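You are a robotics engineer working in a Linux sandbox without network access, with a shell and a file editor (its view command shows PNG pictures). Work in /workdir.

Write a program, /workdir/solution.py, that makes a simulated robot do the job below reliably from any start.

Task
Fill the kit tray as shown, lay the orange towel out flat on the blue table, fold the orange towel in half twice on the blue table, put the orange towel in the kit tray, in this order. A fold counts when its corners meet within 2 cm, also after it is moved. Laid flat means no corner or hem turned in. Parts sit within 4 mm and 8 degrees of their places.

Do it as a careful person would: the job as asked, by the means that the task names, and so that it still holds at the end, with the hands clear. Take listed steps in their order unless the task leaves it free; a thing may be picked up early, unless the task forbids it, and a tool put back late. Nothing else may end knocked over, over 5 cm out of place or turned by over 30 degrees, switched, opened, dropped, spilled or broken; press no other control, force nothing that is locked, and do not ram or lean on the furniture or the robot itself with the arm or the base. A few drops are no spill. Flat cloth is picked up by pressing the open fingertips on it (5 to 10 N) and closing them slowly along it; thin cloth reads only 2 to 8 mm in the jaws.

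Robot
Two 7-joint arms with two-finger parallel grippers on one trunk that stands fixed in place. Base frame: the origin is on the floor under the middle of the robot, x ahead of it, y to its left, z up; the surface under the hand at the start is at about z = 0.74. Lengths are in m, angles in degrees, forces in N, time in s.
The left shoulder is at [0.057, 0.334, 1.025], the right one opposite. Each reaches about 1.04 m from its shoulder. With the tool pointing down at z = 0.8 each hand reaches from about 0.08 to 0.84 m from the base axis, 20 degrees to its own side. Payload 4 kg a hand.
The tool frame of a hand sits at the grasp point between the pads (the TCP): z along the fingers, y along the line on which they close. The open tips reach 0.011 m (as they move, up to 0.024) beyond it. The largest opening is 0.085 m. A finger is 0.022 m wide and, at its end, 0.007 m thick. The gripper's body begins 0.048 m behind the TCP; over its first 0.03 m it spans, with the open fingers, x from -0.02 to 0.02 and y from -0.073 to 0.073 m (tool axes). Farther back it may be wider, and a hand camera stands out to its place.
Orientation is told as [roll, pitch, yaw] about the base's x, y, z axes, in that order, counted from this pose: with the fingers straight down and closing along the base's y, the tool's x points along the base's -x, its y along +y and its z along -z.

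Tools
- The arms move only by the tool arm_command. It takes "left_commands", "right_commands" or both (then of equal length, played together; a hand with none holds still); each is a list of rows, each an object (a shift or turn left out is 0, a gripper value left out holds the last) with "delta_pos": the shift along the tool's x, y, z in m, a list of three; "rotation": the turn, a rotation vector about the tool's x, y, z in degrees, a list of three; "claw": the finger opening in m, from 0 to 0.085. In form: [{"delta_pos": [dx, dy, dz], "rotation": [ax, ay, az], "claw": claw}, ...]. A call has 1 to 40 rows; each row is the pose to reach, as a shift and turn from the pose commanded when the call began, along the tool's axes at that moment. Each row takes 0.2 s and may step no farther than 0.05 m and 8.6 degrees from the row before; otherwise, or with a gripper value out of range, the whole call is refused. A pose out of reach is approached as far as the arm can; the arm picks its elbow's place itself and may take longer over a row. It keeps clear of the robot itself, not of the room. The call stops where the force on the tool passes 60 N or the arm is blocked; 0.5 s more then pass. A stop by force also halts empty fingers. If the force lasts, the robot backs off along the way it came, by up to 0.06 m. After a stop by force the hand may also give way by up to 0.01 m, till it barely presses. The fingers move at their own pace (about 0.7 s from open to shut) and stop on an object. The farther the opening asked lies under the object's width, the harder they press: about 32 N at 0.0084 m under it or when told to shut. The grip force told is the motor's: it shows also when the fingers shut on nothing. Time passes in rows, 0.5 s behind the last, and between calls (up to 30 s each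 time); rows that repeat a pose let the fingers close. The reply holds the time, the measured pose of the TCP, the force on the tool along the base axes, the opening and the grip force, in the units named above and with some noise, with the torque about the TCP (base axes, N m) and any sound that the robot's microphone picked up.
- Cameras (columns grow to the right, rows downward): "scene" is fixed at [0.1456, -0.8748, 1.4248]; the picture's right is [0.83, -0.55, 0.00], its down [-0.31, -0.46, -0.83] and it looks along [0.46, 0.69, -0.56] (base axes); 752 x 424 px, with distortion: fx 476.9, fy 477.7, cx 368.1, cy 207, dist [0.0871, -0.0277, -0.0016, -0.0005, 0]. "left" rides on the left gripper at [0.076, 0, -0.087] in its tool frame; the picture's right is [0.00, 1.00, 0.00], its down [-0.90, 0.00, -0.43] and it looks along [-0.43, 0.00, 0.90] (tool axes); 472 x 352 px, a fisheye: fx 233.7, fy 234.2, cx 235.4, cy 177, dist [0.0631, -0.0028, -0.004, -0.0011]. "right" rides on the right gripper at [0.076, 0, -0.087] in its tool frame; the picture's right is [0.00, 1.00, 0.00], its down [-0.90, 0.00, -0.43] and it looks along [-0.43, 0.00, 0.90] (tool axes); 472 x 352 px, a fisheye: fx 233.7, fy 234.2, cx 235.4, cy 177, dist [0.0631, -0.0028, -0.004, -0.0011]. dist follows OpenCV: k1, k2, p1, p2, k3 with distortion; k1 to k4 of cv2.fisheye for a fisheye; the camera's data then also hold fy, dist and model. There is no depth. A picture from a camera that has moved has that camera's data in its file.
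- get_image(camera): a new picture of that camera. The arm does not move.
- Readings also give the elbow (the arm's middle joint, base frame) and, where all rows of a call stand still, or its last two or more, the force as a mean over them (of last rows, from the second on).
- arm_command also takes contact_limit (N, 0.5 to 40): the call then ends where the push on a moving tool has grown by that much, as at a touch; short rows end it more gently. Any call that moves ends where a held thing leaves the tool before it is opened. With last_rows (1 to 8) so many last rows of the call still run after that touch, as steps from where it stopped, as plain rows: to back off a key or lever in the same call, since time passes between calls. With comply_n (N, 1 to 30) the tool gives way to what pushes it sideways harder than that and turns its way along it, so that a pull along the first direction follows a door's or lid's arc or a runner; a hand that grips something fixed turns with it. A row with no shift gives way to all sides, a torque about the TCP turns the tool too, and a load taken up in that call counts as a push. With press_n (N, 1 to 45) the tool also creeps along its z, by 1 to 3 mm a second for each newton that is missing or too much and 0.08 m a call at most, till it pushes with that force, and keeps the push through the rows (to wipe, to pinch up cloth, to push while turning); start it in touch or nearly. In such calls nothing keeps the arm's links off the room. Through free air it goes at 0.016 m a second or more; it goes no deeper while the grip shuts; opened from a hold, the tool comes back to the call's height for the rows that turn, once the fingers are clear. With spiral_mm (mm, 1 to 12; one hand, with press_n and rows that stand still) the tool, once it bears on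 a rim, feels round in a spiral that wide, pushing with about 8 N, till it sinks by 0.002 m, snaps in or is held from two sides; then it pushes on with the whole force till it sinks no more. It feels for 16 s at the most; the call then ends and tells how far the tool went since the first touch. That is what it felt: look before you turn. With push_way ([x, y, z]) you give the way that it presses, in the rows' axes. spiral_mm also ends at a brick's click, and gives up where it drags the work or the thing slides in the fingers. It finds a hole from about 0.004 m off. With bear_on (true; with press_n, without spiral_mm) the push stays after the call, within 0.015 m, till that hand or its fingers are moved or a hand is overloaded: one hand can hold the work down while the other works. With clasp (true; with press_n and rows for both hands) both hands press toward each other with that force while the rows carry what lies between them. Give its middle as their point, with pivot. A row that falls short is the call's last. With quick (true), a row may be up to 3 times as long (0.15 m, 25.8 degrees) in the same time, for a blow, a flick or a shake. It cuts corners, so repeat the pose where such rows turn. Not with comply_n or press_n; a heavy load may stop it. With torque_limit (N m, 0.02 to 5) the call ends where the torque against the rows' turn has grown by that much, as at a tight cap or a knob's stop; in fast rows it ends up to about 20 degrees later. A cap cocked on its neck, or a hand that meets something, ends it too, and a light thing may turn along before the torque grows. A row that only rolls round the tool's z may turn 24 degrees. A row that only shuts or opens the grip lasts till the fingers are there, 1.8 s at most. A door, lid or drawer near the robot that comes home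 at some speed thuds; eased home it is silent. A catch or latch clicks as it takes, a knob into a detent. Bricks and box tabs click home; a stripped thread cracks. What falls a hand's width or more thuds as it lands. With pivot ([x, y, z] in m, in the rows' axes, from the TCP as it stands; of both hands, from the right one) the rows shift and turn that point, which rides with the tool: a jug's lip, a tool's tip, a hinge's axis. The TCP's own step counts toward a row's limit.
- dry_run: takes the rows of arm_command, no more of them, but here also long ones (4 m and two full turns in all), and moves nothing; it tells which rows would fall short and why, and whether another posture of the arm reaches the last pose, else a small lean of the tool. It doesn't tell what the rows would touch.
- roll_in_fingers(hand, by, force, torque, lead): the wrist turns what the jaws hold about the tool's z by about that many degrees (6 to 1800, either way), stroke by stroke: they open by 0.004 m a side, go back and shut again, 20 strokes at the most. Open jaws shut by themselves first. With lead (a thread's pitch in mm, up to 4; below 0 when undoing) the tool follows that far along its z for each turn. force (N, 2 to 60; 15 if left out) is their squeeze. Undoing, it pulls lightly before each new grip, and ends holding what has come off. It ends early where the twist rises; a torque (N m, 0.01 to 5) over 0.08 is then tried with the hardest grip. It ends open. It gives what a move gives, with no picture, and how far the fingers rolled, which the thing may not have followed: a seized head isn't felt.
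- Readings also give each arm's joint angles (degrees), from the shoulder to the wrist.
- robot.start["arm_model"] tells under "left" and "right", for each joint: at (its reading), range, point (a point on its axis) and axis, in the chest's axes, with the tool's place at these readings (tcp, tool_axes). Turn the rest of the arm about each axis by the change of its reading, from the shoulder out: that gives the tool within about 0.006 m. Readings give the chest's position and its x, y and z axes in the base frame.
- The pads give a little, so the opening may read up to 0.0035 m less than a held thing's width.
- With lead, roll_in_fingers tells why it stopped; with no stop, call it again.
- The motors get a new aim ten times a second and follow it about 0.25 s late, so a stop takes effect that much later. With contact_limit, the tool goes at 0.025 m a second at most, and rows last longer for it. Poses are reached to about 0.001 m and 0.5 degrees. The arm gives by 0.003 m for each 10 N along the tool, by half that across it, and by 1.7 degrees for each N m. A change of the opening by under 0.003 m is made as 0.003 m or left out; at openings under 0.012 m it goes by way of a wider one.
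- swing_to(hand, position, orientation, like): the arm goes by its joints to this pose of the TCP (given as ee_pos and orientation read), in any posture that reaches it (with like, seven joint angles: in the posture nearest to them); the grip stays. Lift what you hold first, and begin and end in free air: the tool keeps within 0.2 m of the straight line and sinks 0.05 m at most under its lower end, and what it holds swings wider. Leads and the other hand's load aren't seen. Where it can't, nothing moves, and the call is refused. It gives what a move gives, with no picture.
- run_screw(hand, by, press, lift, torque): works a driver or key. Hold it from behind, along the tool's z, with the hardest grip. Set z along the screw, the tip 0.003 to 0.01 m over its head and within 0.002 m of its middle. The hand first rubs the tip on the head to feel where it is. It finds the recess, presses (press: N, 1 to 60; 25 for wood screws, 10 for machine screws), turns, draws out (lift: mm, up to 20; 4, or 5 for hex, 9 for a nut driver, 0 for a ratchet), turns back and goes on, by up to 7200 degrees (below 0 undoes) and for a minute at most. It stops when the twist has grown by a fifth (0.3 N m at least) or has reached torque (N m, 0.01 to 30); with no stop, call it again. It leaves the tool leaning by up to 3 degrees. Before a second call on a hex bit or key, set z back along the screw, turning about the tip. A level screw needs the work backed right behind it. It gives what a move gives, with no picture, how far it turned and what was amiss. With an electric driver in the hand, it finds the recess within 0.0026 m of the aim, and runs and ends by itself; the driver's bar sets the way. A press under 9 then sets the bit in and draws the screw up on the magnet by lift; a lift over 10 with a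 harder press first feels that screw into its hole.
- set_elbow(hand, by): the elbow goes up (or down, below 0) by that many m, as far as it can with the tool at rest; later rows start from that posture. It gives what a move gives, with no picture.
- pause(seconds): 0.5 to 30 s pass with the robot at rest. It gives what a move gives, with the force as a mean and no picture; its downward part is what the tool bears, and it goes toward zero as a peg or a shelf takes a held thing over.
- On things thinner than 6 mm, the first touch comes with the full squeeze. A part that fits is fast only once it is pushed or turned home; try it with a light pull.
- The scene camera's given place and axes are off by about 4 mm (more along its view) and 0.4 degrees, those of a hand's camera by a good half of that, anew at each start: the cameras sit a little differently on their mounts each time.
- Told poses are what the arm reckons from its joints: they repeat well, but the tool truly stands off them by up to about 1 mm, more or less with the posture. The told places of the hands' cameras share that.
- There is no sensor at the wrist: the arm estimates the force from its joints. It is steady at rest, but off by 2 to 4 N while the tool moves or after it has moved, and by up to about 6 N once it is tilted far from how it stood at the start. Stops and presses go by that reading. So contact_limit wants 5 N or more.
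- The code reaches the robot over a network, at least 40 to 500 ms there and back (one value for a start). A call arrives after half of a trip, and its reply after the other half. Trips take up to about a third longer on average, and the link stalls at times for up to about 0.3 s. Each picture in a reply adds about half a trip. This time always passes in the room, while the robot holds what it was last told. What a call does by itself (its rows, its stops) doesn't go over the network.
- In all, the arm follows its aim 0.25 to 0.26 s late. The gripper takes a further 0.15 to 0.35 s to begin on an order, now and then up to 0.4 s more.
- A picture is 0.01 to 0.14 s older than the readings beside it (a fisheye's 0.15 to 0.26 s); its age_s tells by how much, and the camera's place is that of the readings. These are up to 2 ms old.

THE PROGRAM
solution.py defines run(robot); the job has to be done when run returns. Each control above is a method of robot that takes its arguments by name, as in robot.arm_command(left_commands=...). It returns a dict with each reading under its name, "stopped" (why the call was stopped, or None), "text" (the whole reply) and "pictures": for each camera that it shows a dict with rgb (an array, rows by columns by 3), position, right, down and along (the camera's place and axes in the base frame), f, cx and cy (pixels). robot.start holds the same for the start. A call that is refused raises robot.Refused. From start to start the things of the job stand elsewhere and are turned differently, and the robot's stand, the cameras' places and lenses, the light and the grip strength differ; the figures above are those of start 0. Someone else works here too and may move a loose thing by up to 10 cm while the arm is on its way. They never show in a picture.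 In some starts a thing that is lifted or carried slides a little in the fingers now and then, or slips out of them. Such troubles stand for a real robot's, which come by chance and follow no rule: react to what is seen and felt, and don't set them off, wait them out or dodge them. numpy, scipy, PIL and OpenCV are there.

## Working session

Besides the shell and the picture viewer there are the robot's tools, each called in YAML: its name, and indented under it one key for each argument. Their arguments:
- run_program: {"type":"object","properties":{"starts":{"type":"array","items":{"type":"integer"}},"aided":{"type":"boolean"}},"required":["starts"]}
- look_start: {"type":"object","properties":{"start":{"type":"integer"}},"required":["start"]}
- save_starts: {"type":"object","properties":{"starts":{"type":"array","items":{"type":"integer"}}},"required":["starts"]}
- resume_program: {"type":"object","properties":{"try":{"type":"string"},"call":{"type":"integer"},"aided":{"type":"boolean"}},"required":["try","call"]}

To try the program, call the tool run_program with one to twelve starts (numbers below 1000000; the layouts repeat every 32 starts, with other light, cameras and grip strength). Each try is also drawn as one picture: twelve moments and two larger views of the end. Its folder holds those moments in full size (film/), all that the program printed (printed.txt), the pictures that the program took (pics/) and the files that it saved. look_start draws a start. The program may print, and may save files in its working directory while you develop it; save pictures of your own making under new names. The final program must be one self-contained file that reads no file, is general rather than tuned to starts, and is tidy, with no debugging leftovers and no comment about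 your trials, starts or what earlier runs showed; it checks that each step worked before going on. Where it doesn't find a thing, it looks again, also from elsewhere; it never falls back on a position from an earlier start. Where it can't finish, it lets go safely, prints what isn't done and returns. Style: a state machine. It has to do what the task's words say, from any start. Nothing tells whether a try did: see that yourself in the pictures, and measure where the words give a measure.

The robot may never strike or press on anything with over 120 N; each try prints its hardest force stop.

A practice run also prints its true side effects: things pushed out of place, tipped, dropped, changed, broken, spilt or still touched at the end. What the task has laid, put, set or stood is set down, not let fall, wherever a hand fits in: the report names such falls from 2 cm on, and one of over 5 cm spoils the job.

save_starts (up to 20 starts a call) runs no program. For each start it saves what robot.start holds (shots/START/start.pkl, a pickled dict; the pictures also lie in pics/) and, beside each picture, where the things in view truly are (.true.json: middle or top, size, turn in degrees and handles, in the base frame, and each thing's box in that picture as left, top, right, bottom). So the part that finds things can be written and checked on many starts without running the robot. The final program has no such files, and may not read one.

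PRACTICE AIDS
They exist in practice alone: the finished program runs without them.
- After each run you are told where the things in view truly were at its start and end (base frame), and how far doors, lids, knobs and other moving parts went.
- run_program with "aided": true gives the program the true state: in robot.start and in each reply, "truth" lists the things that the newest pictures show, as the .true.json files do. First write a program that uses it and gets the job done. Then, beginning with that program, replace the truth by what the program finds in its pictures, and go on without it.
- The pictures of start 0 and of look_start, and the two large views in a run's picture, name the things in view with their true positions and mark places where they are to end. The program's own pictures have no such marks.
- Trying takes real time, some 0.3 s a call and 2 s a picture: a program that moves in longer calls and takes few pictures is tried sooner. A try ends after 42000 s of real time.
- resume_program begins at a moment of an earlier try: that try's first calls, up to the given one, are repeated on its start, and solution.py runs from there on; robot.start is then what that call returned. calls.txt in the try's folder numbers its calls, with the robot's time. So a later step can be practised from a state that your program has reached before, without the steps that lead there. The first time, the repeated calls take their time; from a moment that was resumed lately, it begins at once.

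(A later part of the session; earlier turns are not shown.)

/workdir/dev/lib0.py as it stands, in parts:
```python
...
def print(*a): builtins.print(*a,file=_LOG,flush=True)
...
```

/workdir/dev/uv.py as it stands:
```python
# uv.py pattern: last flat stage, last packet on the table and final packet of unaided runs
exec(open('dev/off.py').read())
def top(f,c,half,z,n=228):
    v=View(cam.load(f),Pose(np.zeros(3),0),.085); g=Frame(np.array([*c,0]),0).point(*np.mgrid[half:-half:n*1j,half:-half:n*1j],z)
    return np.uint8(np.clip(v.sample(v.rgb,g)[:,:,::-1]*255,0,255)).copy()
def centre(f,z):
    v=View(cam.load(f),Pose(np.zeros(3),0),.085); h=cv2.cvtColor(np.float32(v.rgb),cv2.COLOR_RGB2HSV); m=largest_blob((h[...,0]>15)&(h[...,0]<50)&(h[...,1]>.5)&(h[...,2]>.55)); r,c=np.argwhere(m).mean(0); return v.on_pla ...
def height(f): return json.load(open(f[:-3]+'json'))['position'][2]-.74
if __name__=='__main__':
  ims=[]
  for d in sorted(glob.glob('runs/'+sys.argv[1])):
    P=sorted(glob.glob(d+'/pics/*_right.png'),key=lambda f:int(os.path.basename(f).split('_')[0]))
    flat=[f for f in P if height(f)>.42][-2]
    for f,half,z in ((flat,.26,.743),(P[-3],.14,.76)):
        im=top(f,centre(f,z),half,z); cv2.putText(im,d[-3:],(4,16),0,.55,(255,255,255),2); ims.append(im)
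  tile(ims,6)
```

run_program:
  starts: [304,305,306,307,308,309,310,311,312,313,314,315]

```text
start 304: the program ran to its end; ended at 788 s after 376 calls; force stops 0; side effects: none; picture: runs/112_start304/film.png
truly, at the start (base frame, m): gloss bottle middle [0.517, 0.497, 0.798], turned -119.0 degrees; rain repellent bottle middle [0.601, 0.395, 0.783], turned -161.0 degrees; scent vial middle [0.721, 0.452, 0.773], turned -92.0 degrees; wax pot middle [0.7, 0.385, 0.764], turned -12.0 degrees; applicator block middle [0.495, 0.307, 0.766], turned 150.0 degrees; orange towel middle [0.719, 0.194, 0.76], its own corners [[0.757, 0.282, 0.744], [0.819, 0.148, 0.746], [0.757, 0.075, 0.743], [0.593, 0.315, 0.743]], 35% lying open; blue table top [0.794, -0.01, 0.74], turned -90.0 degrees; kit tray top [0.595, -0.345, 0.744], turned -90.0 degrees
truly, at the end (base frame, m): gloss bottle middle [0.753, -0.247, 0.806], turned -180.0 degrees; rain repellent bottle middle [0.752, -0.294, 0.791], turned -169.0 degrees; scent vial middle [0.752, -0.335, 0.781], turned -116.0 degrees; wax pot middle [0.753, -0.388, 0.772], turned -154.0 degrees; applicator block middle [0.752, -0.443, 0.774], turned 90.0 degrees; orange towel middle [0.597, -0.333, 0.756], its own corners [[0.673, -0.407, 0.766], [0.674, -0.405, 0.747], [0.672, -0.415, 0.747], [0.673, -0.417, 0.752]], 27% lying open; blue table top [0.794, -0.01, 0.74], turned -90.0 degrees; kit tray top [0.595, -0.344, 0.744], turned -90.0 degrees; wheel nut middle [0.54, -0.95, 0.755], turned -90.0 degrees; wheel nut middle [0.635, -0.94, 0.755], turned -90.0 degrees; folded t-shirt middle [0.665, 0.978, 0.769], turned -89.0 degrees; folded t-shirt middle [0.661, 0.968, 0.749], turned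 -91.0 degrees
Setback in pick_part: the wax pot seems to have moved
Done: the tray is filled, and the towel lies folded in it.

start 305: the program ran to its end; ended at 831 s after 354 calls; force stops 0; side effects: none; picture: runs/112_start305/film.png
truly, at the start (base frame, m): gloss bottle middle [0.651, 0.308, 0.798], turned -83.0 degrees; rain repellent bottle middle [0.529, 0.196, 0.783], turned 178.0 degrees; scent vial middle [0.717, 0.123, 0.773], turned -160.0 degrees; wax pot middle [0.503, 0.105, 0.764], turned -97.0 degrees; applicator block middle [0.739, 0.393, 0.766], turned -135.0 degrees; orange towel middle [0.706, -0.001, 0.76], its own corners [[0.722, 0.058, 0.743], [0.811, -0.032, 0.748], [0.75, -0.125, 0.743], [0.57, 0.11, 0.743]], 35% lying open; blue table top [0.794, -0.16, 0.74], turned -90.0 degrees; kit tray top [0.595, -0.495, 0.744], turned -90.0 degrees
truly, at the end (base frame, m): gloss bottle middle [0.754, -0.395, 0.806], turned -124.0 degrees; rain repellent bottle middle [0.754, -0.443, 0.791], turned -167.0 degrees; scent vial middle [0.754, -0.485, 0.781], turned 72.0 degrees; wax pot middle [0.755, -0.535, 0.772], turned 159.0 degrees; applicator block middle [0.755, -0.591, 0.774], turned 90.0 degrees; orange towel middle [0.594, -0.484, 0.756], its own corners [[0.676, -0.55, 0.77], [0.672, -0.556, 0.747], [0.672, -0.562, 0.75], [0.674, -0.564, 0.755]], 26% lying open; blue table top [0.794, -0.16, 0.74], turned -90.0 degrees; kit tray top [0.597, -0.493, 0.744], turned -90.0 degrees; folded t-shirt middle [0.665, 0.828, 0.769], turned -89.0 degrees; folded t-shirt middle [0.661, 0.818, 0.749], turned -91.0 degrees
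Setback in carry_part: a move ended early (stopped in row 24 (right hand): the held thing left the tool; the commanded pose is now the measured one)
Done: the tray is filled, and the towel lies folded in it.

start 306: the program ran to its end; ended at 710 s after 326 calls; force stops 0; side effects: none; picture: runs/112_start306/film.png
truly, at the start (base frame, m): gloss bottle middle [0.488, 0.161, 0.798], turned 3.0 degrees; rain repellent bottle middle [0.457, 0.005, 0.783], turned 8.0 degrees; scent vial middle [0.707, 0.235, 0.773], turned 18.0 degrees; wax pot middle [0.713, 0.159, 0.764], turned 24.0 degrees; applicator block middle [0.434, 0.297, 0.766], turned 177.0 degrees; orange towel middle [0.607, -0.036, 0.76], its own corners [[0.657, 0.05, 0.745], [0.707, -0.083, 0.745], [0.635, -0.171, 0.758], [0.482, 0.088, 0.743]], 36% lying open; blue table top [0.744, -0.21, 0.74], turned -90.0 degrees; kit tray top [0.545, -0.545, 0.744], turned -90.0 degrees; folded t-shirt middle [0.615, 0.778, 0.769], turned -89.0 degrees; folded t-shirt middle [0.611, 0.768, 0.749], turned -91.0 degrees; kit tray middle [0.58, -0.545, 0.756], turned -90.0 degrees
truly, at the end (base frame, m): gloss bottle middle [0.702, -0.448, 0.806], turned -57.0 degrees; rain repellent bottle middle [0.702, -0.497, 0.791], turned -128.0 degrees; scent vial middle [0.703, -0.538, 0.781], turned -126.0 degrees; wax pot middle [0.701, -0.589, 0.772], turned 38.0 degrees; applicator block middle [0.703, -0.645, 0.774], turned 90.0 degrees; orange towel middle [0.538, -0.541, 0.755], its own corners [[0.629, -0.59, 0.764], [0.629, -0.593, 0.747], [0.629, -0.606, 0.748], [0.634, -0.606, 0.755]], 27% lying open; blue table top [0.744, -0.21, 0.74], turned -90.0 degrees; kit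 tray top [0.545, -0.545, 0.744], turned -90.0 degrees; folded t-shirt middle [0.615, 0.778, 0.769], turned -89.0 degrees; folded t-shirt middle [0.611, 0.768, 0.749], turned -91.0 degrees
Done: the tray is filled, and the towel lies folded in it.

start 307: the program ran to its end; ended at 763 s after 360 calls; force stops 0; side effects: none; picture: runs/112_start307/film.png
truly, at the start (base frame, m): gloss bottle middle [0.495, 0.375, 0.798], turned 127.0 degrees; rain repellent bottle middle [0.503, 0.475, 0.783], turned 171.0 degrees; scent vial middle [0.714, 0.417, 0.773], turned -12.0 degrees; wax pot middle [0.62, 0.416, 0.764], turned -41.0 degrees; applicator block middle [0.485, 0.053, 0.766], turned -54.0 degrees; orange towel middle [0.625, 0.18, 0.76], its own corners [[0.665, 0.256, 0.743], [0.72, 0.123, 0.746], [0.622, 0.044, 0.743], [0.524, 0.33, 0.743]], 36% lying open; blue table top [0.744, -0.01, 0.74], turned -90.0 degrees; kit tray top [0.545, -0.345, 0.744], turned -90.0 degrees; kit tray middle [0.58, -0.345, 0.756], turned -90.0 degrees
truly, at the end (base frame, m): gloss bottle middle [0.704, -0.251, 0.806], turned 66.0 degrees; rain repellent bottle middle [0.703, -0.297, 0.791], turned 172.0 degrees; scent vial middle [0.703, -0.339, 0.781], turned -178.0 degrees; wax pot middle [0.703, -0.391, 0.772], turned 172.0 degrees; applicator block middle [0.702, -0.447, 0.774], turned 90.0 degrees; orange towel middle [0.539, -0.332, 0.756], its own corners [[0.622, -0.403, 0.773], [0.619, -0.397, 0.747], [0.619, -0.405, 0.748], [0.62, -0.411, 0.749]], 27% lying open; blue table top [0.744, -0.01, 0.74], turned -90.0 degrees; kit tray top [0.546, -0.346, 0.744], turned -90.0 degrees; wheel nut middle [0.49, -0.95, 0.755],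 turned -90.0 degrees; wheel nut middle [0.585, -0.94, 0.755], turned -90.0 degrees
Done: the tray is filled, and the towel lies folded in it.

start 308: the program ran to its end; ended at 848 s after 362 calls; force stops 0; side effects: none; picture: runs/112_start308/film.png
truly, at the start (base frame, m): gloss bottle middle [0.525, 0.296, 0.798], turned 134.0 degrees; rain repellent bottle middle [0.483, 0.167, 0.783], turned -44.0 degrees; scent vial middle [0.743, 0.309, 0.773], turned 57.0 degrees; wax pot middle [0.52, 0.467, 0.764], turned 48.0 degrees; applicator block middle [0.644, 0.341, 0.766], turned 132.0 degrees; orange towel middle [0.712, 0.057, 0.759], its own corners [[0.752, 0.111, 0.743], [0.792, -0.021, 0.744], [0.706, -0.078, 0.754], [0.628, 0.207, 0.743]], 35% lying open; blue table top [0.794, -0.11, 0.74], turned -90.0 degrees; kit tray top [0.595, -0.445, 0.744], turned -90.0 degrees; kit tray middle [0.63, -0.445, 0.756], turned -90.0 degrees
truly, at the end (base frame, m): gloss bottle middle [0.754, -0.347, 0.806], turned 74.0 degrees; rain repellent bottle middle [0.754, -0.395, 0.791], turned -14.0 degrees; scent vial middle [0.754, -0.438, 0.781], turned -87.0 degrees; wax pot middle [0.754, -0.489, 0.772], turned -94.0 degrees; applicator block middle [0.754, -0.546, 0.774], turned -90.0 degrees; orange towel middle [0.597, -0.433, 0.756], its own corners [[0.677, -0.508, 0.764], [0.674, -0.499, 0.747], [0.676, -0.514, 0.747], [0.677, -0.517, 0.752]], 27% lying open; blue table top [0.794, -0.11, 0.74], turned -90.0 degrees; kit tray top [0.596, -0.445, 0.744], turned -90.0 degrees; folded t-shirt middle [0.665, 0.878, 0.769], turned -89.0 degrees; folded t-shirt middle [0.661, 0.868, 0.749], turned -91.0 degrees; wheel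 nut middle [0.54, -1.05, 0.755], turned -90.0 degrees
Done: the tray is filled, and the towel lies folded in it.

start 309: the program ran to its end; ended at 935 s after 370 calls; force stops 0; side effects: none; picture: runs/112_start309/film.png
truly, at the start (base frame, m): gloss bottle middle [0.413, 0.459, 0.798], turned -123.0 degrees; rain repellent bottle middle [0.799, 0.456, 0.783], turned -136.0 degrees; scent vial middle [0.615, 0.501, 0.773], turned -89.0 degrees; wax pot middle [0.441, 0.196, 0.764], turned -108.0 degrees; applicator block middle [0.554, 0.516, 0.766], turned 6.0 degrees; orange towel middle [0.649, 0.238, 0.759], its own corners [[0.712, 0.305, 0.745], [0.726, 0.159, 0.743], [0.618, 0.103, 0.757], [0.581, 0.401, 0.743]], 36% lying open; blue table top [0.744, 0.04, 0.74], turned -90.0 degrees; kit tray top [0.545, -0.295, 0.744], turned -90.0 degrees; kit tray middle [0.58, -0.295, 0.756], turned -90.0 degrees
truly, at the end (base frame, m): gloss bottle middle [0.702, -0.198, 0.806], turned 135.0 degrees; rain repellent bottle middle [0.702, -0.245, 0.791], turned -126.0 degrees; scent vial middle [0.702, -0.287, 0.781], turned -94.0 degrees; wax pot middle [0.702, -0.337, 0.772], turned 132.0 degrees; applicator block middle [0.702, -0.394, 0.774], turned -90.0 degrees; orange towel middle [0.546, -0.287, 0.756], its own corners [[0.625, -0.354, 0.764], [0.626, -0.35, 0.747], [0.628, -0.366, 0.747], [0.627, -0.368, 0.752]], 26% lying open; blue table top [0.744, 0.04, 0.74], turned -90.0 degrees; kit tray top [0.545, -0.295, 0.744], turned -90.0 degrees; wheel nut middle [0.49, -0.9, 0.755], turned -90.0 degrees; wheel nut middle [0.585, -0.89, 0.755], turned -90.0 degrees; folded t-shirt middle [0.615, 1.028, 0.769],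 turned -89.0 degrees; folded t-shirt middle [0.611, 1.018, 0.749], turned -91.0 degrees
Setback in insert_part: the gloss bottle does not go into its pocket
Done: the tray is filled, and the towel lies folded in it.

start 310: the program ran to its end; ended at 834 s after 364 calls; force stops 0; side effects: none; picture: runs/112_start310/film.png
truly, at the start (base frame, m): gloss bottle middle [0.564, 0.503, 0.798], turned 42.0 degrees; rain repellent bottle middle [0.431, 0.039, 0.783], turned -162.0 degrees; scent vial middle [0.722, 0.331, 0.773], turned 173.0 degrees; wax pot middle [0.441, 0.295, 0.764], turned 84.0 degrees; applicator block middle [0.435, 0.13, 0.766], turned 73.0 degrees; orange towel middle [0.661, 0.164, 0.759], its own corners [[0.724, 0.226, 0.743], [0.72, 0.072, 0.743], [0.623, 0.039, 0.743], [0.618, 0.335, 0.743]], 36% lying open; blue table top [0.744, -0.06, 0.74], turned -90.0 degrees; kit tray top [0.545, -0.395, 0.744], turned -90.0 degrees
truly, at the end (base frame, m): gloss bottle middle [0.705, -0.299, 0.806], turned -21.0 degrees; rain repellent bottle middle [0.702, -0.348, 0.791], turned 63.0 degrees; scent vial middle [0.702, -0.389, 0.781], turned 13.0 degrees; wax pot middle [0.7, -0.439, 0.772], turned -25.0 degrees; applicator block middle [0.697, -0.496, 0.774], turned 88.0 degrees; orange towel middle [0.543, -0.384, 0.756], its own corners [[0.625, -0.45, 0.77], [0.621, -0.452, 0.747], [0.622, -0.465, 0.747], [0.626, -0.462, 0.752]], 26% lying open; blue table top [0.744, -0.06, 0.74], turned -90.0 degrees; kit tray top [0.544, -0.392, 0.744], turned -92.0 degrees; wheel nut middle [0.49, -1.0, 0.755], turned -90.0 degrees; folded t-shirt middle [0.615, 0.928, 0.769], turned -89.0 degrees; folded t-shirt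 middle [0.611, 0.918, 0.749], turned -91.0 degrees; wheel nut middle [0.585, -0.99, 0.755], turned -90.0 degrees
Setback in insert_part: the applicator block does not go into its pocket
Done: the tray is filled, and the towel lies folded in it.

start 311: the program ran to its end; ended at 696 s after 312 calls; force stops 0; side effects: none; picture: runs/112_start311/film.png
truly, at the start (base frame, m): gloss bottle middle [0.514, 0.444, 0.798], turned 134.0 degrees; rain repellent bottle middle [0.441, 0.14, 0.783], turned 80.0 degrees; scent vial middle [0.749, 0.282, 0.773], turned 19.0 degrees; wax pot middle [0.445, 0.034, 0.764], turned -64.0 degrees; applicator block middle [0.513, 0.298, 0.766], turned 84.0 degrees; orange towel middle [0.616, 0.044, 0.76], its own corners [[0.663, 0.132, 0.743], [0.714, -0.007, 0.745], [0.637, -0.095, 0.76], [0.492, 0.169, 0.743]], 36% lying open; blue table top [0.744, -0.11, 0.74], turned -90.0 degrees; kit tray top [0.545, -0.445, 0.744], turned -90.0 degrees; kit tray middle [0.58, -0.445, 0.756], turned -90.0 degrees
truly, at the end (base frame, m): gloss bottle middle [0.703, -0.35, 0.806], turned 74.0 degrees; rain repellent bottle middle [0.702, -0.398, 0.791], turned -56.0 degrees; scent vial middle [0.703, -0.439, 0.781], turned -145.0 degrees; wax pot middle [0.702, -0.49, 0.772], turned -169.0 degrees; applicator block middle [0.703, -0.547, 0.774], turned -90.0 degrees; orange towel middle [0.54, -0.438, 0.756], its own corners [[0.624, -0.495, 0.767], [0.623, -0.498, 0.747], [0.629, -0.508, 0.747], [0.627, -0.512, 0.753]], 26% lying open; blue table top [0.744, -0.11, 0.74], turned -90.0 degrees; kit tray top [0.545, -0.446, 0.744], turned -90.0 degrees; folded t-shirt middle [0.615, 0.878, 0.769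], turned -89.0 degrees; folded t-shirt middle [0.611, 0.868, 0.749], turned -91.0 degrees; wheel nut middle [0.49, -1.05, 0.755], turned -90.0 degrees; wheel nut middle [0.585, -1.04, 0.755], turned -90.0 degrees
Done: the tray is filled, and the towel lies folded in it.

start 312: the program ran to its end; ended at 975 s after 398 calls; force stops 0; side effects: none; picture: runs/112_start312/film.png
truly, at the start (base frame, m): gloss bottle middle [0.407, 0.291, 0.798], turned 96.0 degrees; rain repellent bottle middle [0.626, 0.417, 0.783], turned 86.0 degrees; scent vial middle [0.423, 0.41, 0.773], turned -96.0 degrees; wax pot middle [0.444, 0.22, 0.764], turned -79.0 degrees; applicator block middle [0.731, 0.197, 0.766], turned 101.0 degrees; orange towel middle [0.668, 0.114, 0.759], its own corners [[0.709, 0.177, 0.743], [0.752, 0.041, 0.743], [0.653, -0.019, 0.743], [0.564, 0.273, 0.743]], 39% lying open; blue table top [0.744, -0.11, 0.74], turned -90.0 degrees; kit tray top [0.545, -0.445, 0.744], turned -90.0 degrees; kit tray middle [0.58, -0.445, 0.756], turned -90.0 degrees
truly, at the end (base frame, m): gloss bottle middle [0.702, -0.347, 0.806], turned 35.0 degrees; rain repellent bottle middle [0.703, -0.396, 0.791], turned 23.0 degrees; scent vial middle [0.703, -0.437, 0.781], turned -67.0 degrees; wax pot middle [0.703, -0.489, 0.772], turned 141.0 degrees; applicator block middle [0.702, -0.545, 0.774], turned -91.0 degrees; orange towel middle [0.542, -0.44, 0.756], its own corners [[0.626, -0.501, 0.766], [0.626, -0.505, 0.747], [0.628, -0.51, 0.751], [0.625, -0.515, 0.755]], 26% lying open; blue table top [0.744, -0.11, 0.74], turned -90.0 degrees; kit tray top [0.545, -0.445, 0.744], turned -90.0 degrees; wheel nut middle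 [0.49, -1.05, 0.755], turned -90.0 degrees; wheel nut middle [0.585, -1.04, 0.755], turned -90.0 degrees
Setback in carry_part: a move ended early (stopped in row 12 (right hand): the held thing left the tool; the commanded pose is now the measured one)
Setback in insert_part: the wax pot does not go into its pocket
Done: the tray is filled, and the towel lies folded in it.

start 313: the program ran to its end; ended at 651 s after 288 calls; force stops 0; side effects: none; picture: runs/112_start313/film.png
truly, at the start (base frame, m): gloss bottle middle [0.427, 0.054, 0.798], turned 81.0 degrees; rain repellent bottle middle [0.698, 0.248, 0.783], turned 53.0 degrees; scent vial middle [0.5, 0.331, 0.773], turned 112.0 degrees; wax pot middle [0.461, 0.197, 0.764], turned -92.0 degrees; applicator block middle [0.625, 0.281, 0.766], turned 77.0 degrees; orange towel middle [0.609, 0.004, 0.76], its own corners [[0.646, 0.087, 0.745], [0.71, -0.039, 0.747], [0.64, -0.121, 0.743], [0.486, 0.13, 0.743]], 35% lying open; blue table top [0.744, -0.16, 0.74], turned -90.0 degrees; kit tray top [0.545, -0.495, 0.744], turned -90.0 degrees; kit tray middle [0.58, -0.495, 0.756], turned -90.0 degrees
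truly, at the end (base frame, m): gloss bottle middle [0.703, -0.4, 0.806], turned 36.0 degrees; rain repellent bottle middle [0.702, -0.446, 0.791], turned 99.0 degrees; scent vial middle [0.702, -0.489, 0.781], turned 143.0 degrees; wax pot middle [0.702, -0.54, 0.772], turned 149.0 degrees; applicator block middle [0.702, -0.596, 0.774], turned -90.0 degrees; orange towel middle [0.545, -0.491, 0.755], its own corners [[0.628, -0.553, 0.768], [0.627, -0.554, 0.747], [0.631, -0.563, 0.747], [0.63, -0.566, 0.752]], 27% lying open; blue table top [0.744, -0.16, 0.74], turned -90.0 degrees; kit tray top [0.545, -0.496, 0.744], turned -90.0 degrees; wheel nut middle [0.49, -1.1, 0.755], turned -90.0 degrees
Done: the tray is filled, and the towel lies folded in it.

start 314: the program ran to its end; ended at 4776 s after 1669 calls; force stops 0; side effects: none; picture: runs/112_start314/film.png
truly, at the start (base frame, m): gloss bottle middle [0.648, 0.336, 0.798], turned 19.0 degrees; rain repellent bottle middle [0.733, 0.221, 0.783], turned -126.0 degrees; scent vial middle [0.492, 0.215, 0.773], turned -178.0 degrees; wax pot middle [0.548, 0.293, 0.764], turned 170.0 degrees; applicator block middle [0.718, 0.338, 0.766], turned 46.0 degrees; orange towel middle [0.739, 0.081, 0.759], its own corners [[0.779, 0.163, 0.743], [0.833, 0.027, 0.749], [0.762, -0.043, 0.743], [0.625, 0.218, 0.743]], 35% lying open; blue table top [0.844, -0.11, 0.74], turned -90.0 degrees; kit tray top [0.645, -0.445, 0.744], turned -90.0 degrees; kit tray middle [0.68, -0.445, 0.756], turned -90.0 degrees
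truly, at the end (base frame, m): gloss bottle middle [0.805, -0.348, 0.806], turned -33.0 degrees; rain repellent bottle middle [0.805, -0.397, 0.791], turned -112.0 degrees; scent vial middle [0.805, -0.437, 0.781], turned -109.0 degrees; wax pot middle [0.804, -0.49, 0.772], turned 64.0 degrees; applicator block middle [0.804, -0.546, 0.774], turned 90.0 degrees; orange towel middle [0.645, -0.439, 0.755], its own corners [[0.729, -0.51, 0.758], [0.732, -0.51, 0.752], [0.734, -0.503, 0.747], [0.727, -0.496, 0.777]], 27% lying open; blue table top [0.844, -0.11, 0.74], turned -90.0 degrees; kit tray top [0.647, -0.445, 0.744], turned -90.0 degrees; folded t-shirt middle [0.715, 0.878, 0.769], turned -89.0 degrees; folded t-shirt middle [0.711, 0.868, 0.749], turned -91.0 degrees
Setback in carry_part: a move ended early (stopped in row 6 (right hand): the held thing left the tool; the commanded pose is now the measured one)
Setback in choose_move: a move ended early (out of reach)
Setback in spread_towel: a move ended early (stopped in row 9 (left hand): the held thing left the tool; the commanded pose is now the measured one)
Done: the tray is filled, and the towel lies folded in it.

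start 315: the program ran to its end; ended at 705 s after 322 calls; force stops 0; side effects: none; picture: runs/112_start315/film.png
truly, at the start (base frame, m): gloss bottle middle [0.526, 0.003, 0.798], turned -28.0 degrees; rain repellent bottle middle [0.54, 0.327, 0.783], turned -66.0 degrees; scent vial middle [0.693, 0.419, 0.773], turned 64.0 degrees; wax pot middle [0.636, 0.338, 0.764], turned -132.0 degrees; applicator block middle [0.468, 0.2, 0.766], turned -153.0 degrees; orange towel middle [0.683, 0.106, 0.76], its own corners [[0.719, 0.189, 0.743], [0.781, 0.057, 0.747], [0.699, -0.025, 0.743], [0.564, 0.206, 0.743]], 34% lying open; blue table top [0.794, -0.06, 0.74], turned -90.0 degrees; kit tray top [0.595, -0.395, 0.744], turned -90.0 degrees; kit tray middle [0.63, -0.395, 0.756], turned -90.0 degrees
truly, at the end (base frame, m): gloss bottle middle [0.753, -0.298, 0.806], turned -58.0 degrees; rain repellent bottle middle [0.754, -0.345, 0.791], turned -50.0 degrees; scent vial middle [0.753, -0.386, 0.781], turned 57.0 degrees; wax pot middle [0.754, -0.439, 0.772], turned 118.0 degrees; applicator block middle [0.754, -0.495, 0.774], turned 90.0 degrees; orange towel middle [0.595, -0.384, 0.756], its own corners [[0.675, -0.456, 0.766], [0.673, -0.449, 0.747], [0.677, -0.465, 0.747], [0.678, -0.465, 0.753]], 26% lying open; blue table top [0.794, -0.06, 0.74], turned -90.0 degrees; kit tray top [0.596, -0.395, 0.744], turned -90.0 degrees; wheel nut middle [0.54, -1.0, 0.755], turned -90.0 degrees; folded t-shirt middle [0.665, 0.928, 0.769], turned -89.0 degrees; folded t-shirt middle [0.661, 0.918, 0.749], turned -91.0 degrees; wheel nut middle [0.635, -0.99, 0.755], turned -90.0 degrees
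Done: the tray is filled, and the towel lies folded in it.
```

```bash
cd /workdir && cat > /tmp/c112.py <<'E'
import numpy as np, itertools
C={304:[[0.673, -0.407, 0.766], [0.674, -0.405, 0.747], [0.672, -0.415, 0.747], [0.673, -0.417, 0.752]],
305:[[0.676, -0.55, 0.77], [0.672, -0.556, 0.747], [0.672, -0.562, 0.75], [0.674, -0.564, 0.755]],
306:[[0.629, -0.59, 0.764], [0.629, -0.593, 0.747], [0.629, -0.606, 0.748], [0.634, -0.606, 0.755]],
307:[[0.622, -0.403, 0.773], [0.619, -0.397, 0.747], [0.619, -0.405, 0.748], [0.62, -0.411, 0.749]],
308:[[0.677, -0.508, 0.764], [0.674, -0.499, 0.747], [0.676, -0.514, 0.747], [0.677, -0.517, 0.752]],
309:[[0.625, -0.354, 0.764], [0.626, -0.35, 0.747], [0.628, -0.366, 0.747], [0.627, -0.368, 0.752]],
310:[[0.625, -0.45, 0.77], [0.621, -0.452, 0.747], [0.622, -0.465, 0.747], [0.626, -0.462, 0.752]],
311:[[0.624, -0.495, 0.767], [0.623, -0.498, 0.747], [0.629, -0.508, 0.747], [0.627, -0.512, 0.753]],
312:[[0.626, -0.501, 0.766], [0.626, -0.505, 0.747], [0.628, -0.51, 0.751], [0.625, -0.515, 0.755]],
313:[[0.628, -0.553, 0.768], [0.627, -0.554, 0.747], [0.631, -0.563, 0.747], [0.63, -0.566, 0.752]],
314:[[0.729, -0.51, 0.758], [0.732, -0.51, 0.752], [0.734, -0.503, 0.747], [0.727, -0.496, 0.777]],
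315:[[0.675, -0.456, 0.766], [0.673, -0.449, 0.747], [0.677, -0.465, 0.747], [0.678, -0.465, 0.753]]}
for s,c in C.items():
    c=np.array(c)*1000
    p=max(np.linalg.norm((a-b)[:2]) for a,b in itertools.combinations(c,2))
    d=max(np.linalg.norm((a-b)) for a,b in itertools.combinations(c,2))
    print(s,'planar %.1f  3D %.1f'%(p,d), ' pairs3D', [round(float(np.linalg.norm(c[i]-c[j]))) for i,j in [(0,1),(1,2),(2,3),(3,0),(0,2),(1,3)]], 'from mean', np.round(np.linalg.norm(c-c.mean(0),axis=1)))
E
python3 /tmp/c112.py; rm -f view/a.png; python3 dev/uv.py '112_*'; ls -la view/a.png; ls; ls dev; ls *.md *.txt 2>/dev/null
```

```text
304 planar 12.0  3D 20.6  pairs3D [19, 10, 5, 17, 21, 13] from mean [14.  9.  7.  6.]
305 planar 14.1  3D 24.1  pairs3D [24, 7, 6, 21, 24, 11] from mean [17.  9.  7.  6.]
306 planar 16.8  3D 22.6  pairs3D [17, 13, 9, 19, 23, 16] from mean [14.  9.  9.  8.]
307 planar 14.0  3D 26.9  pairs3D [27, 8, 6, 25, 25, 14] from mean [19. 10.  6.  9.]
308 planar 18.2  3D 19.5  pairs3D [19, 15, 6, 15, 18, 19] from mean [12. 12.  7.  8.]
309 planar 18.0  3D 21.0  pairs3D [17, 16, 5, 19, 21, 19] from mean [13. 11.  9.  9.]
310 planar 15.3  3D 27.6  pairs3D [23, 13, 7, 22, 28, 12] from mean [18.  9. 11.  6.]
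311 planar 17.3  3D 24.4  pairs3D [20, 12, 7, 22, 24, 16] from mean [16.  9.  9.  9.]
312 planar 14.0  3D 19.4  pairs3D [19, 7, 7, 18, 18, 13] from mean [13.  8.  5.  7.]
313 planar 13.2  3D 23.5  pairs3D [21, 10, 6, 21, 23, 13] from mean [16.  8.  8.  7.]
314 planar 14.9  3D 31.6  pairs3D [7, 9, 32, 24, 14, 29] from mean [ 5.  8. 12. 21.]
315 planar 16.8  3D 21.1  pairs3D [20, 16, 6, 16, 21, 18] from mean [13. 12.  9.  7.]
-rw-r--r-- 1 agent agent 1499407 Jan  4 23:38 view/a.png
__pycache__
build.sh
dev
final.py
log.txt
old
pics
runs
shots
solution.py
src
start0
view
big5.py
brief.sh
c5.py
cam.py
close.py
crop.py
cv.py
cyc.py
d2.sh
data.py
dg.py
e1.py
e10.py
e2.py
e3.py
e4.py
e5.py
e6.py
e7.py
e8.py
e9.py
ed.py
f1.py
fallen.py
fallen_bed.py
fallen_tw.py
fold.py
g5.py
hc.py
head144.py
held.sh
hem.py
hem2.py
last.sh
lastpics.py
layouts.py
lib0.py
mid2.py
mont.py
mx.py
off.py
opt.py
p1.py
p2.py
partdata.py
pic.py
pinch_var.py
pk.py
pk4.py
pkdata.py
pkprof.py
r4.py
reg.py
repinch.py
res.py
rp.sh
sc.py
scoop_var.py
smooth.py
sn.py
snaps.py
spr.py
spr2.py
spread.py
stow2_var.py
stow3_var.py
stow4_var.py
stow5_var.py
stow_var.py
stowvar.py
stroke_var.py
sv.sh
t5.py
t5b.py
t5c.py
trial031.py
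trial_base.py
trial_cycles.py
trial_held.py
trial_packet.py
turned_var.py
tv.py
tw.sh
tw2.sh
uv.py
var.sh
var_head.py
z_trial_cycles.py
z_trial_full.py
z_trial_parts.py
z_trial_v01.py
log.txt
```

View /workdir/view/a.png

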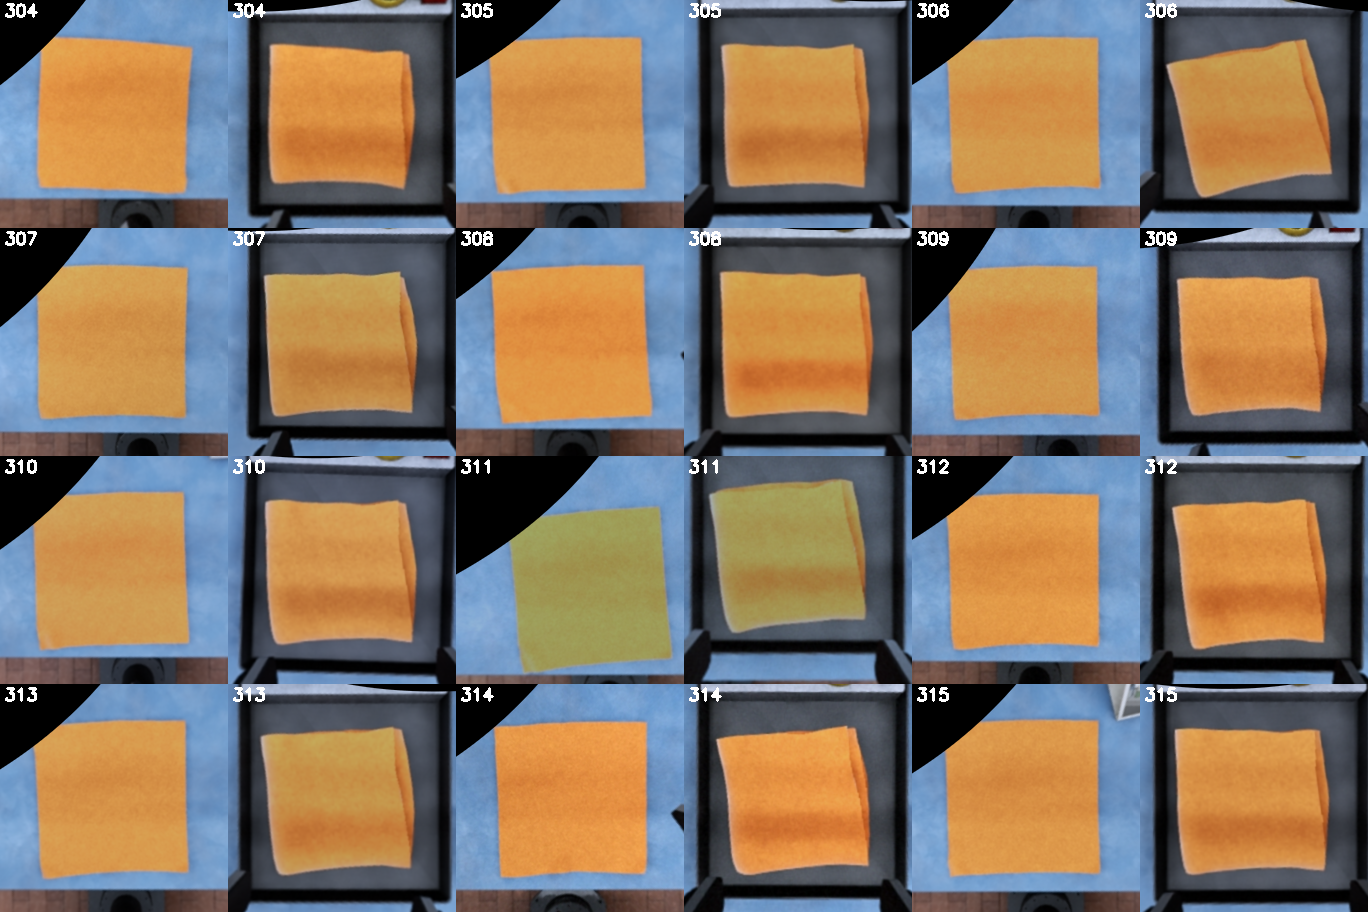

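```bash
cd /workdir; ls runs/110_start281 runs/112_start307 runs/112_start307/film; grep -h -E "T4|T5" runs/110_start28[1-5]/log.txt | cut -c1-260 | head -20; ls src; wc -l src/*; cat build.sh; cat src/z_trial.py | head -120
```

```text
runs/110_start281:
calls.txt
film
film.png
log.txt
pics
printed.txt
solution.py
views.pkl

runs/112_start307:
calls.txt
film
film.png
pics
printed.txt
solution.py

runs/112_start307/film:
00_0s.png
01_32s.png
02_60s.png
03_103s.png
04_136s.png
05_181s.png
06_232s.png
07_291s.png
08_360s.png
09_507s.png
10_631s.png
11_763s.png
a_motion.py
b_view.py
c_things.py
d_plan.py
e_towel.py
f_job.py
z_debug.py
z_trial.py
   258 src/a_motion.py
   117 src/b_view.py
   370 src/c_things.py
   288 src/d_plan.py
   278 src/e_towel.py
   719 src/f_job.py
    68 src/z_debug.py
    10 src/z_trial.py
  2108 total
cat src/[a-z]_*.py > solution.py; python3 -m py_compile solution.py
LAYOUTS=np.array([[0.661, 0.061], [0.589, 0.009], [0.495, 0.636], [0.59, 0.073], [0.73, 0.123], [0.692, 0.166], [0.682, -0.016], [0.667, 0.198], [0.647, 0.055], [0.628, 0.052], [0.673, 0.144], [0.679, 0.124], [0.767, 0.047], [0.747, 0.222], [0.634, 0.036], [0.671, 0.072], [0.719, 0.194], [0.706, -0.001], [0.607, -0.036], [0.625, 0.18], [0.712, 0.057], [0.649, 0.238], [0.661, 0.164], [0.616, 0.044], [0.668, 0.114], [0.609, 0.004], [0.739, 0.081], [0.683, 0.106], [0.633, 0.089], [0.612, 0.015], [0.66, 0.089], [0.643, -0.006]])
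class Trial(Job):
    looks = 0
    def __init__(s, robot):
        s.layout = np.linalg.norm(LAYOUTS - robot.truth['orange towel']['centre'][:2], axis=1).argmin(); s.v = s.layout % len(VARIANTS)
        log('SETBACK V%d' % s.v); globals().update(VARIANTS[s.v]); Job.__init__(s, robot)
    def inspect_towel(s):
        s.looks += 1
        return Job.inspect_towel(s) if s.looks < 16 else None
VARIANTS = [{}]
```

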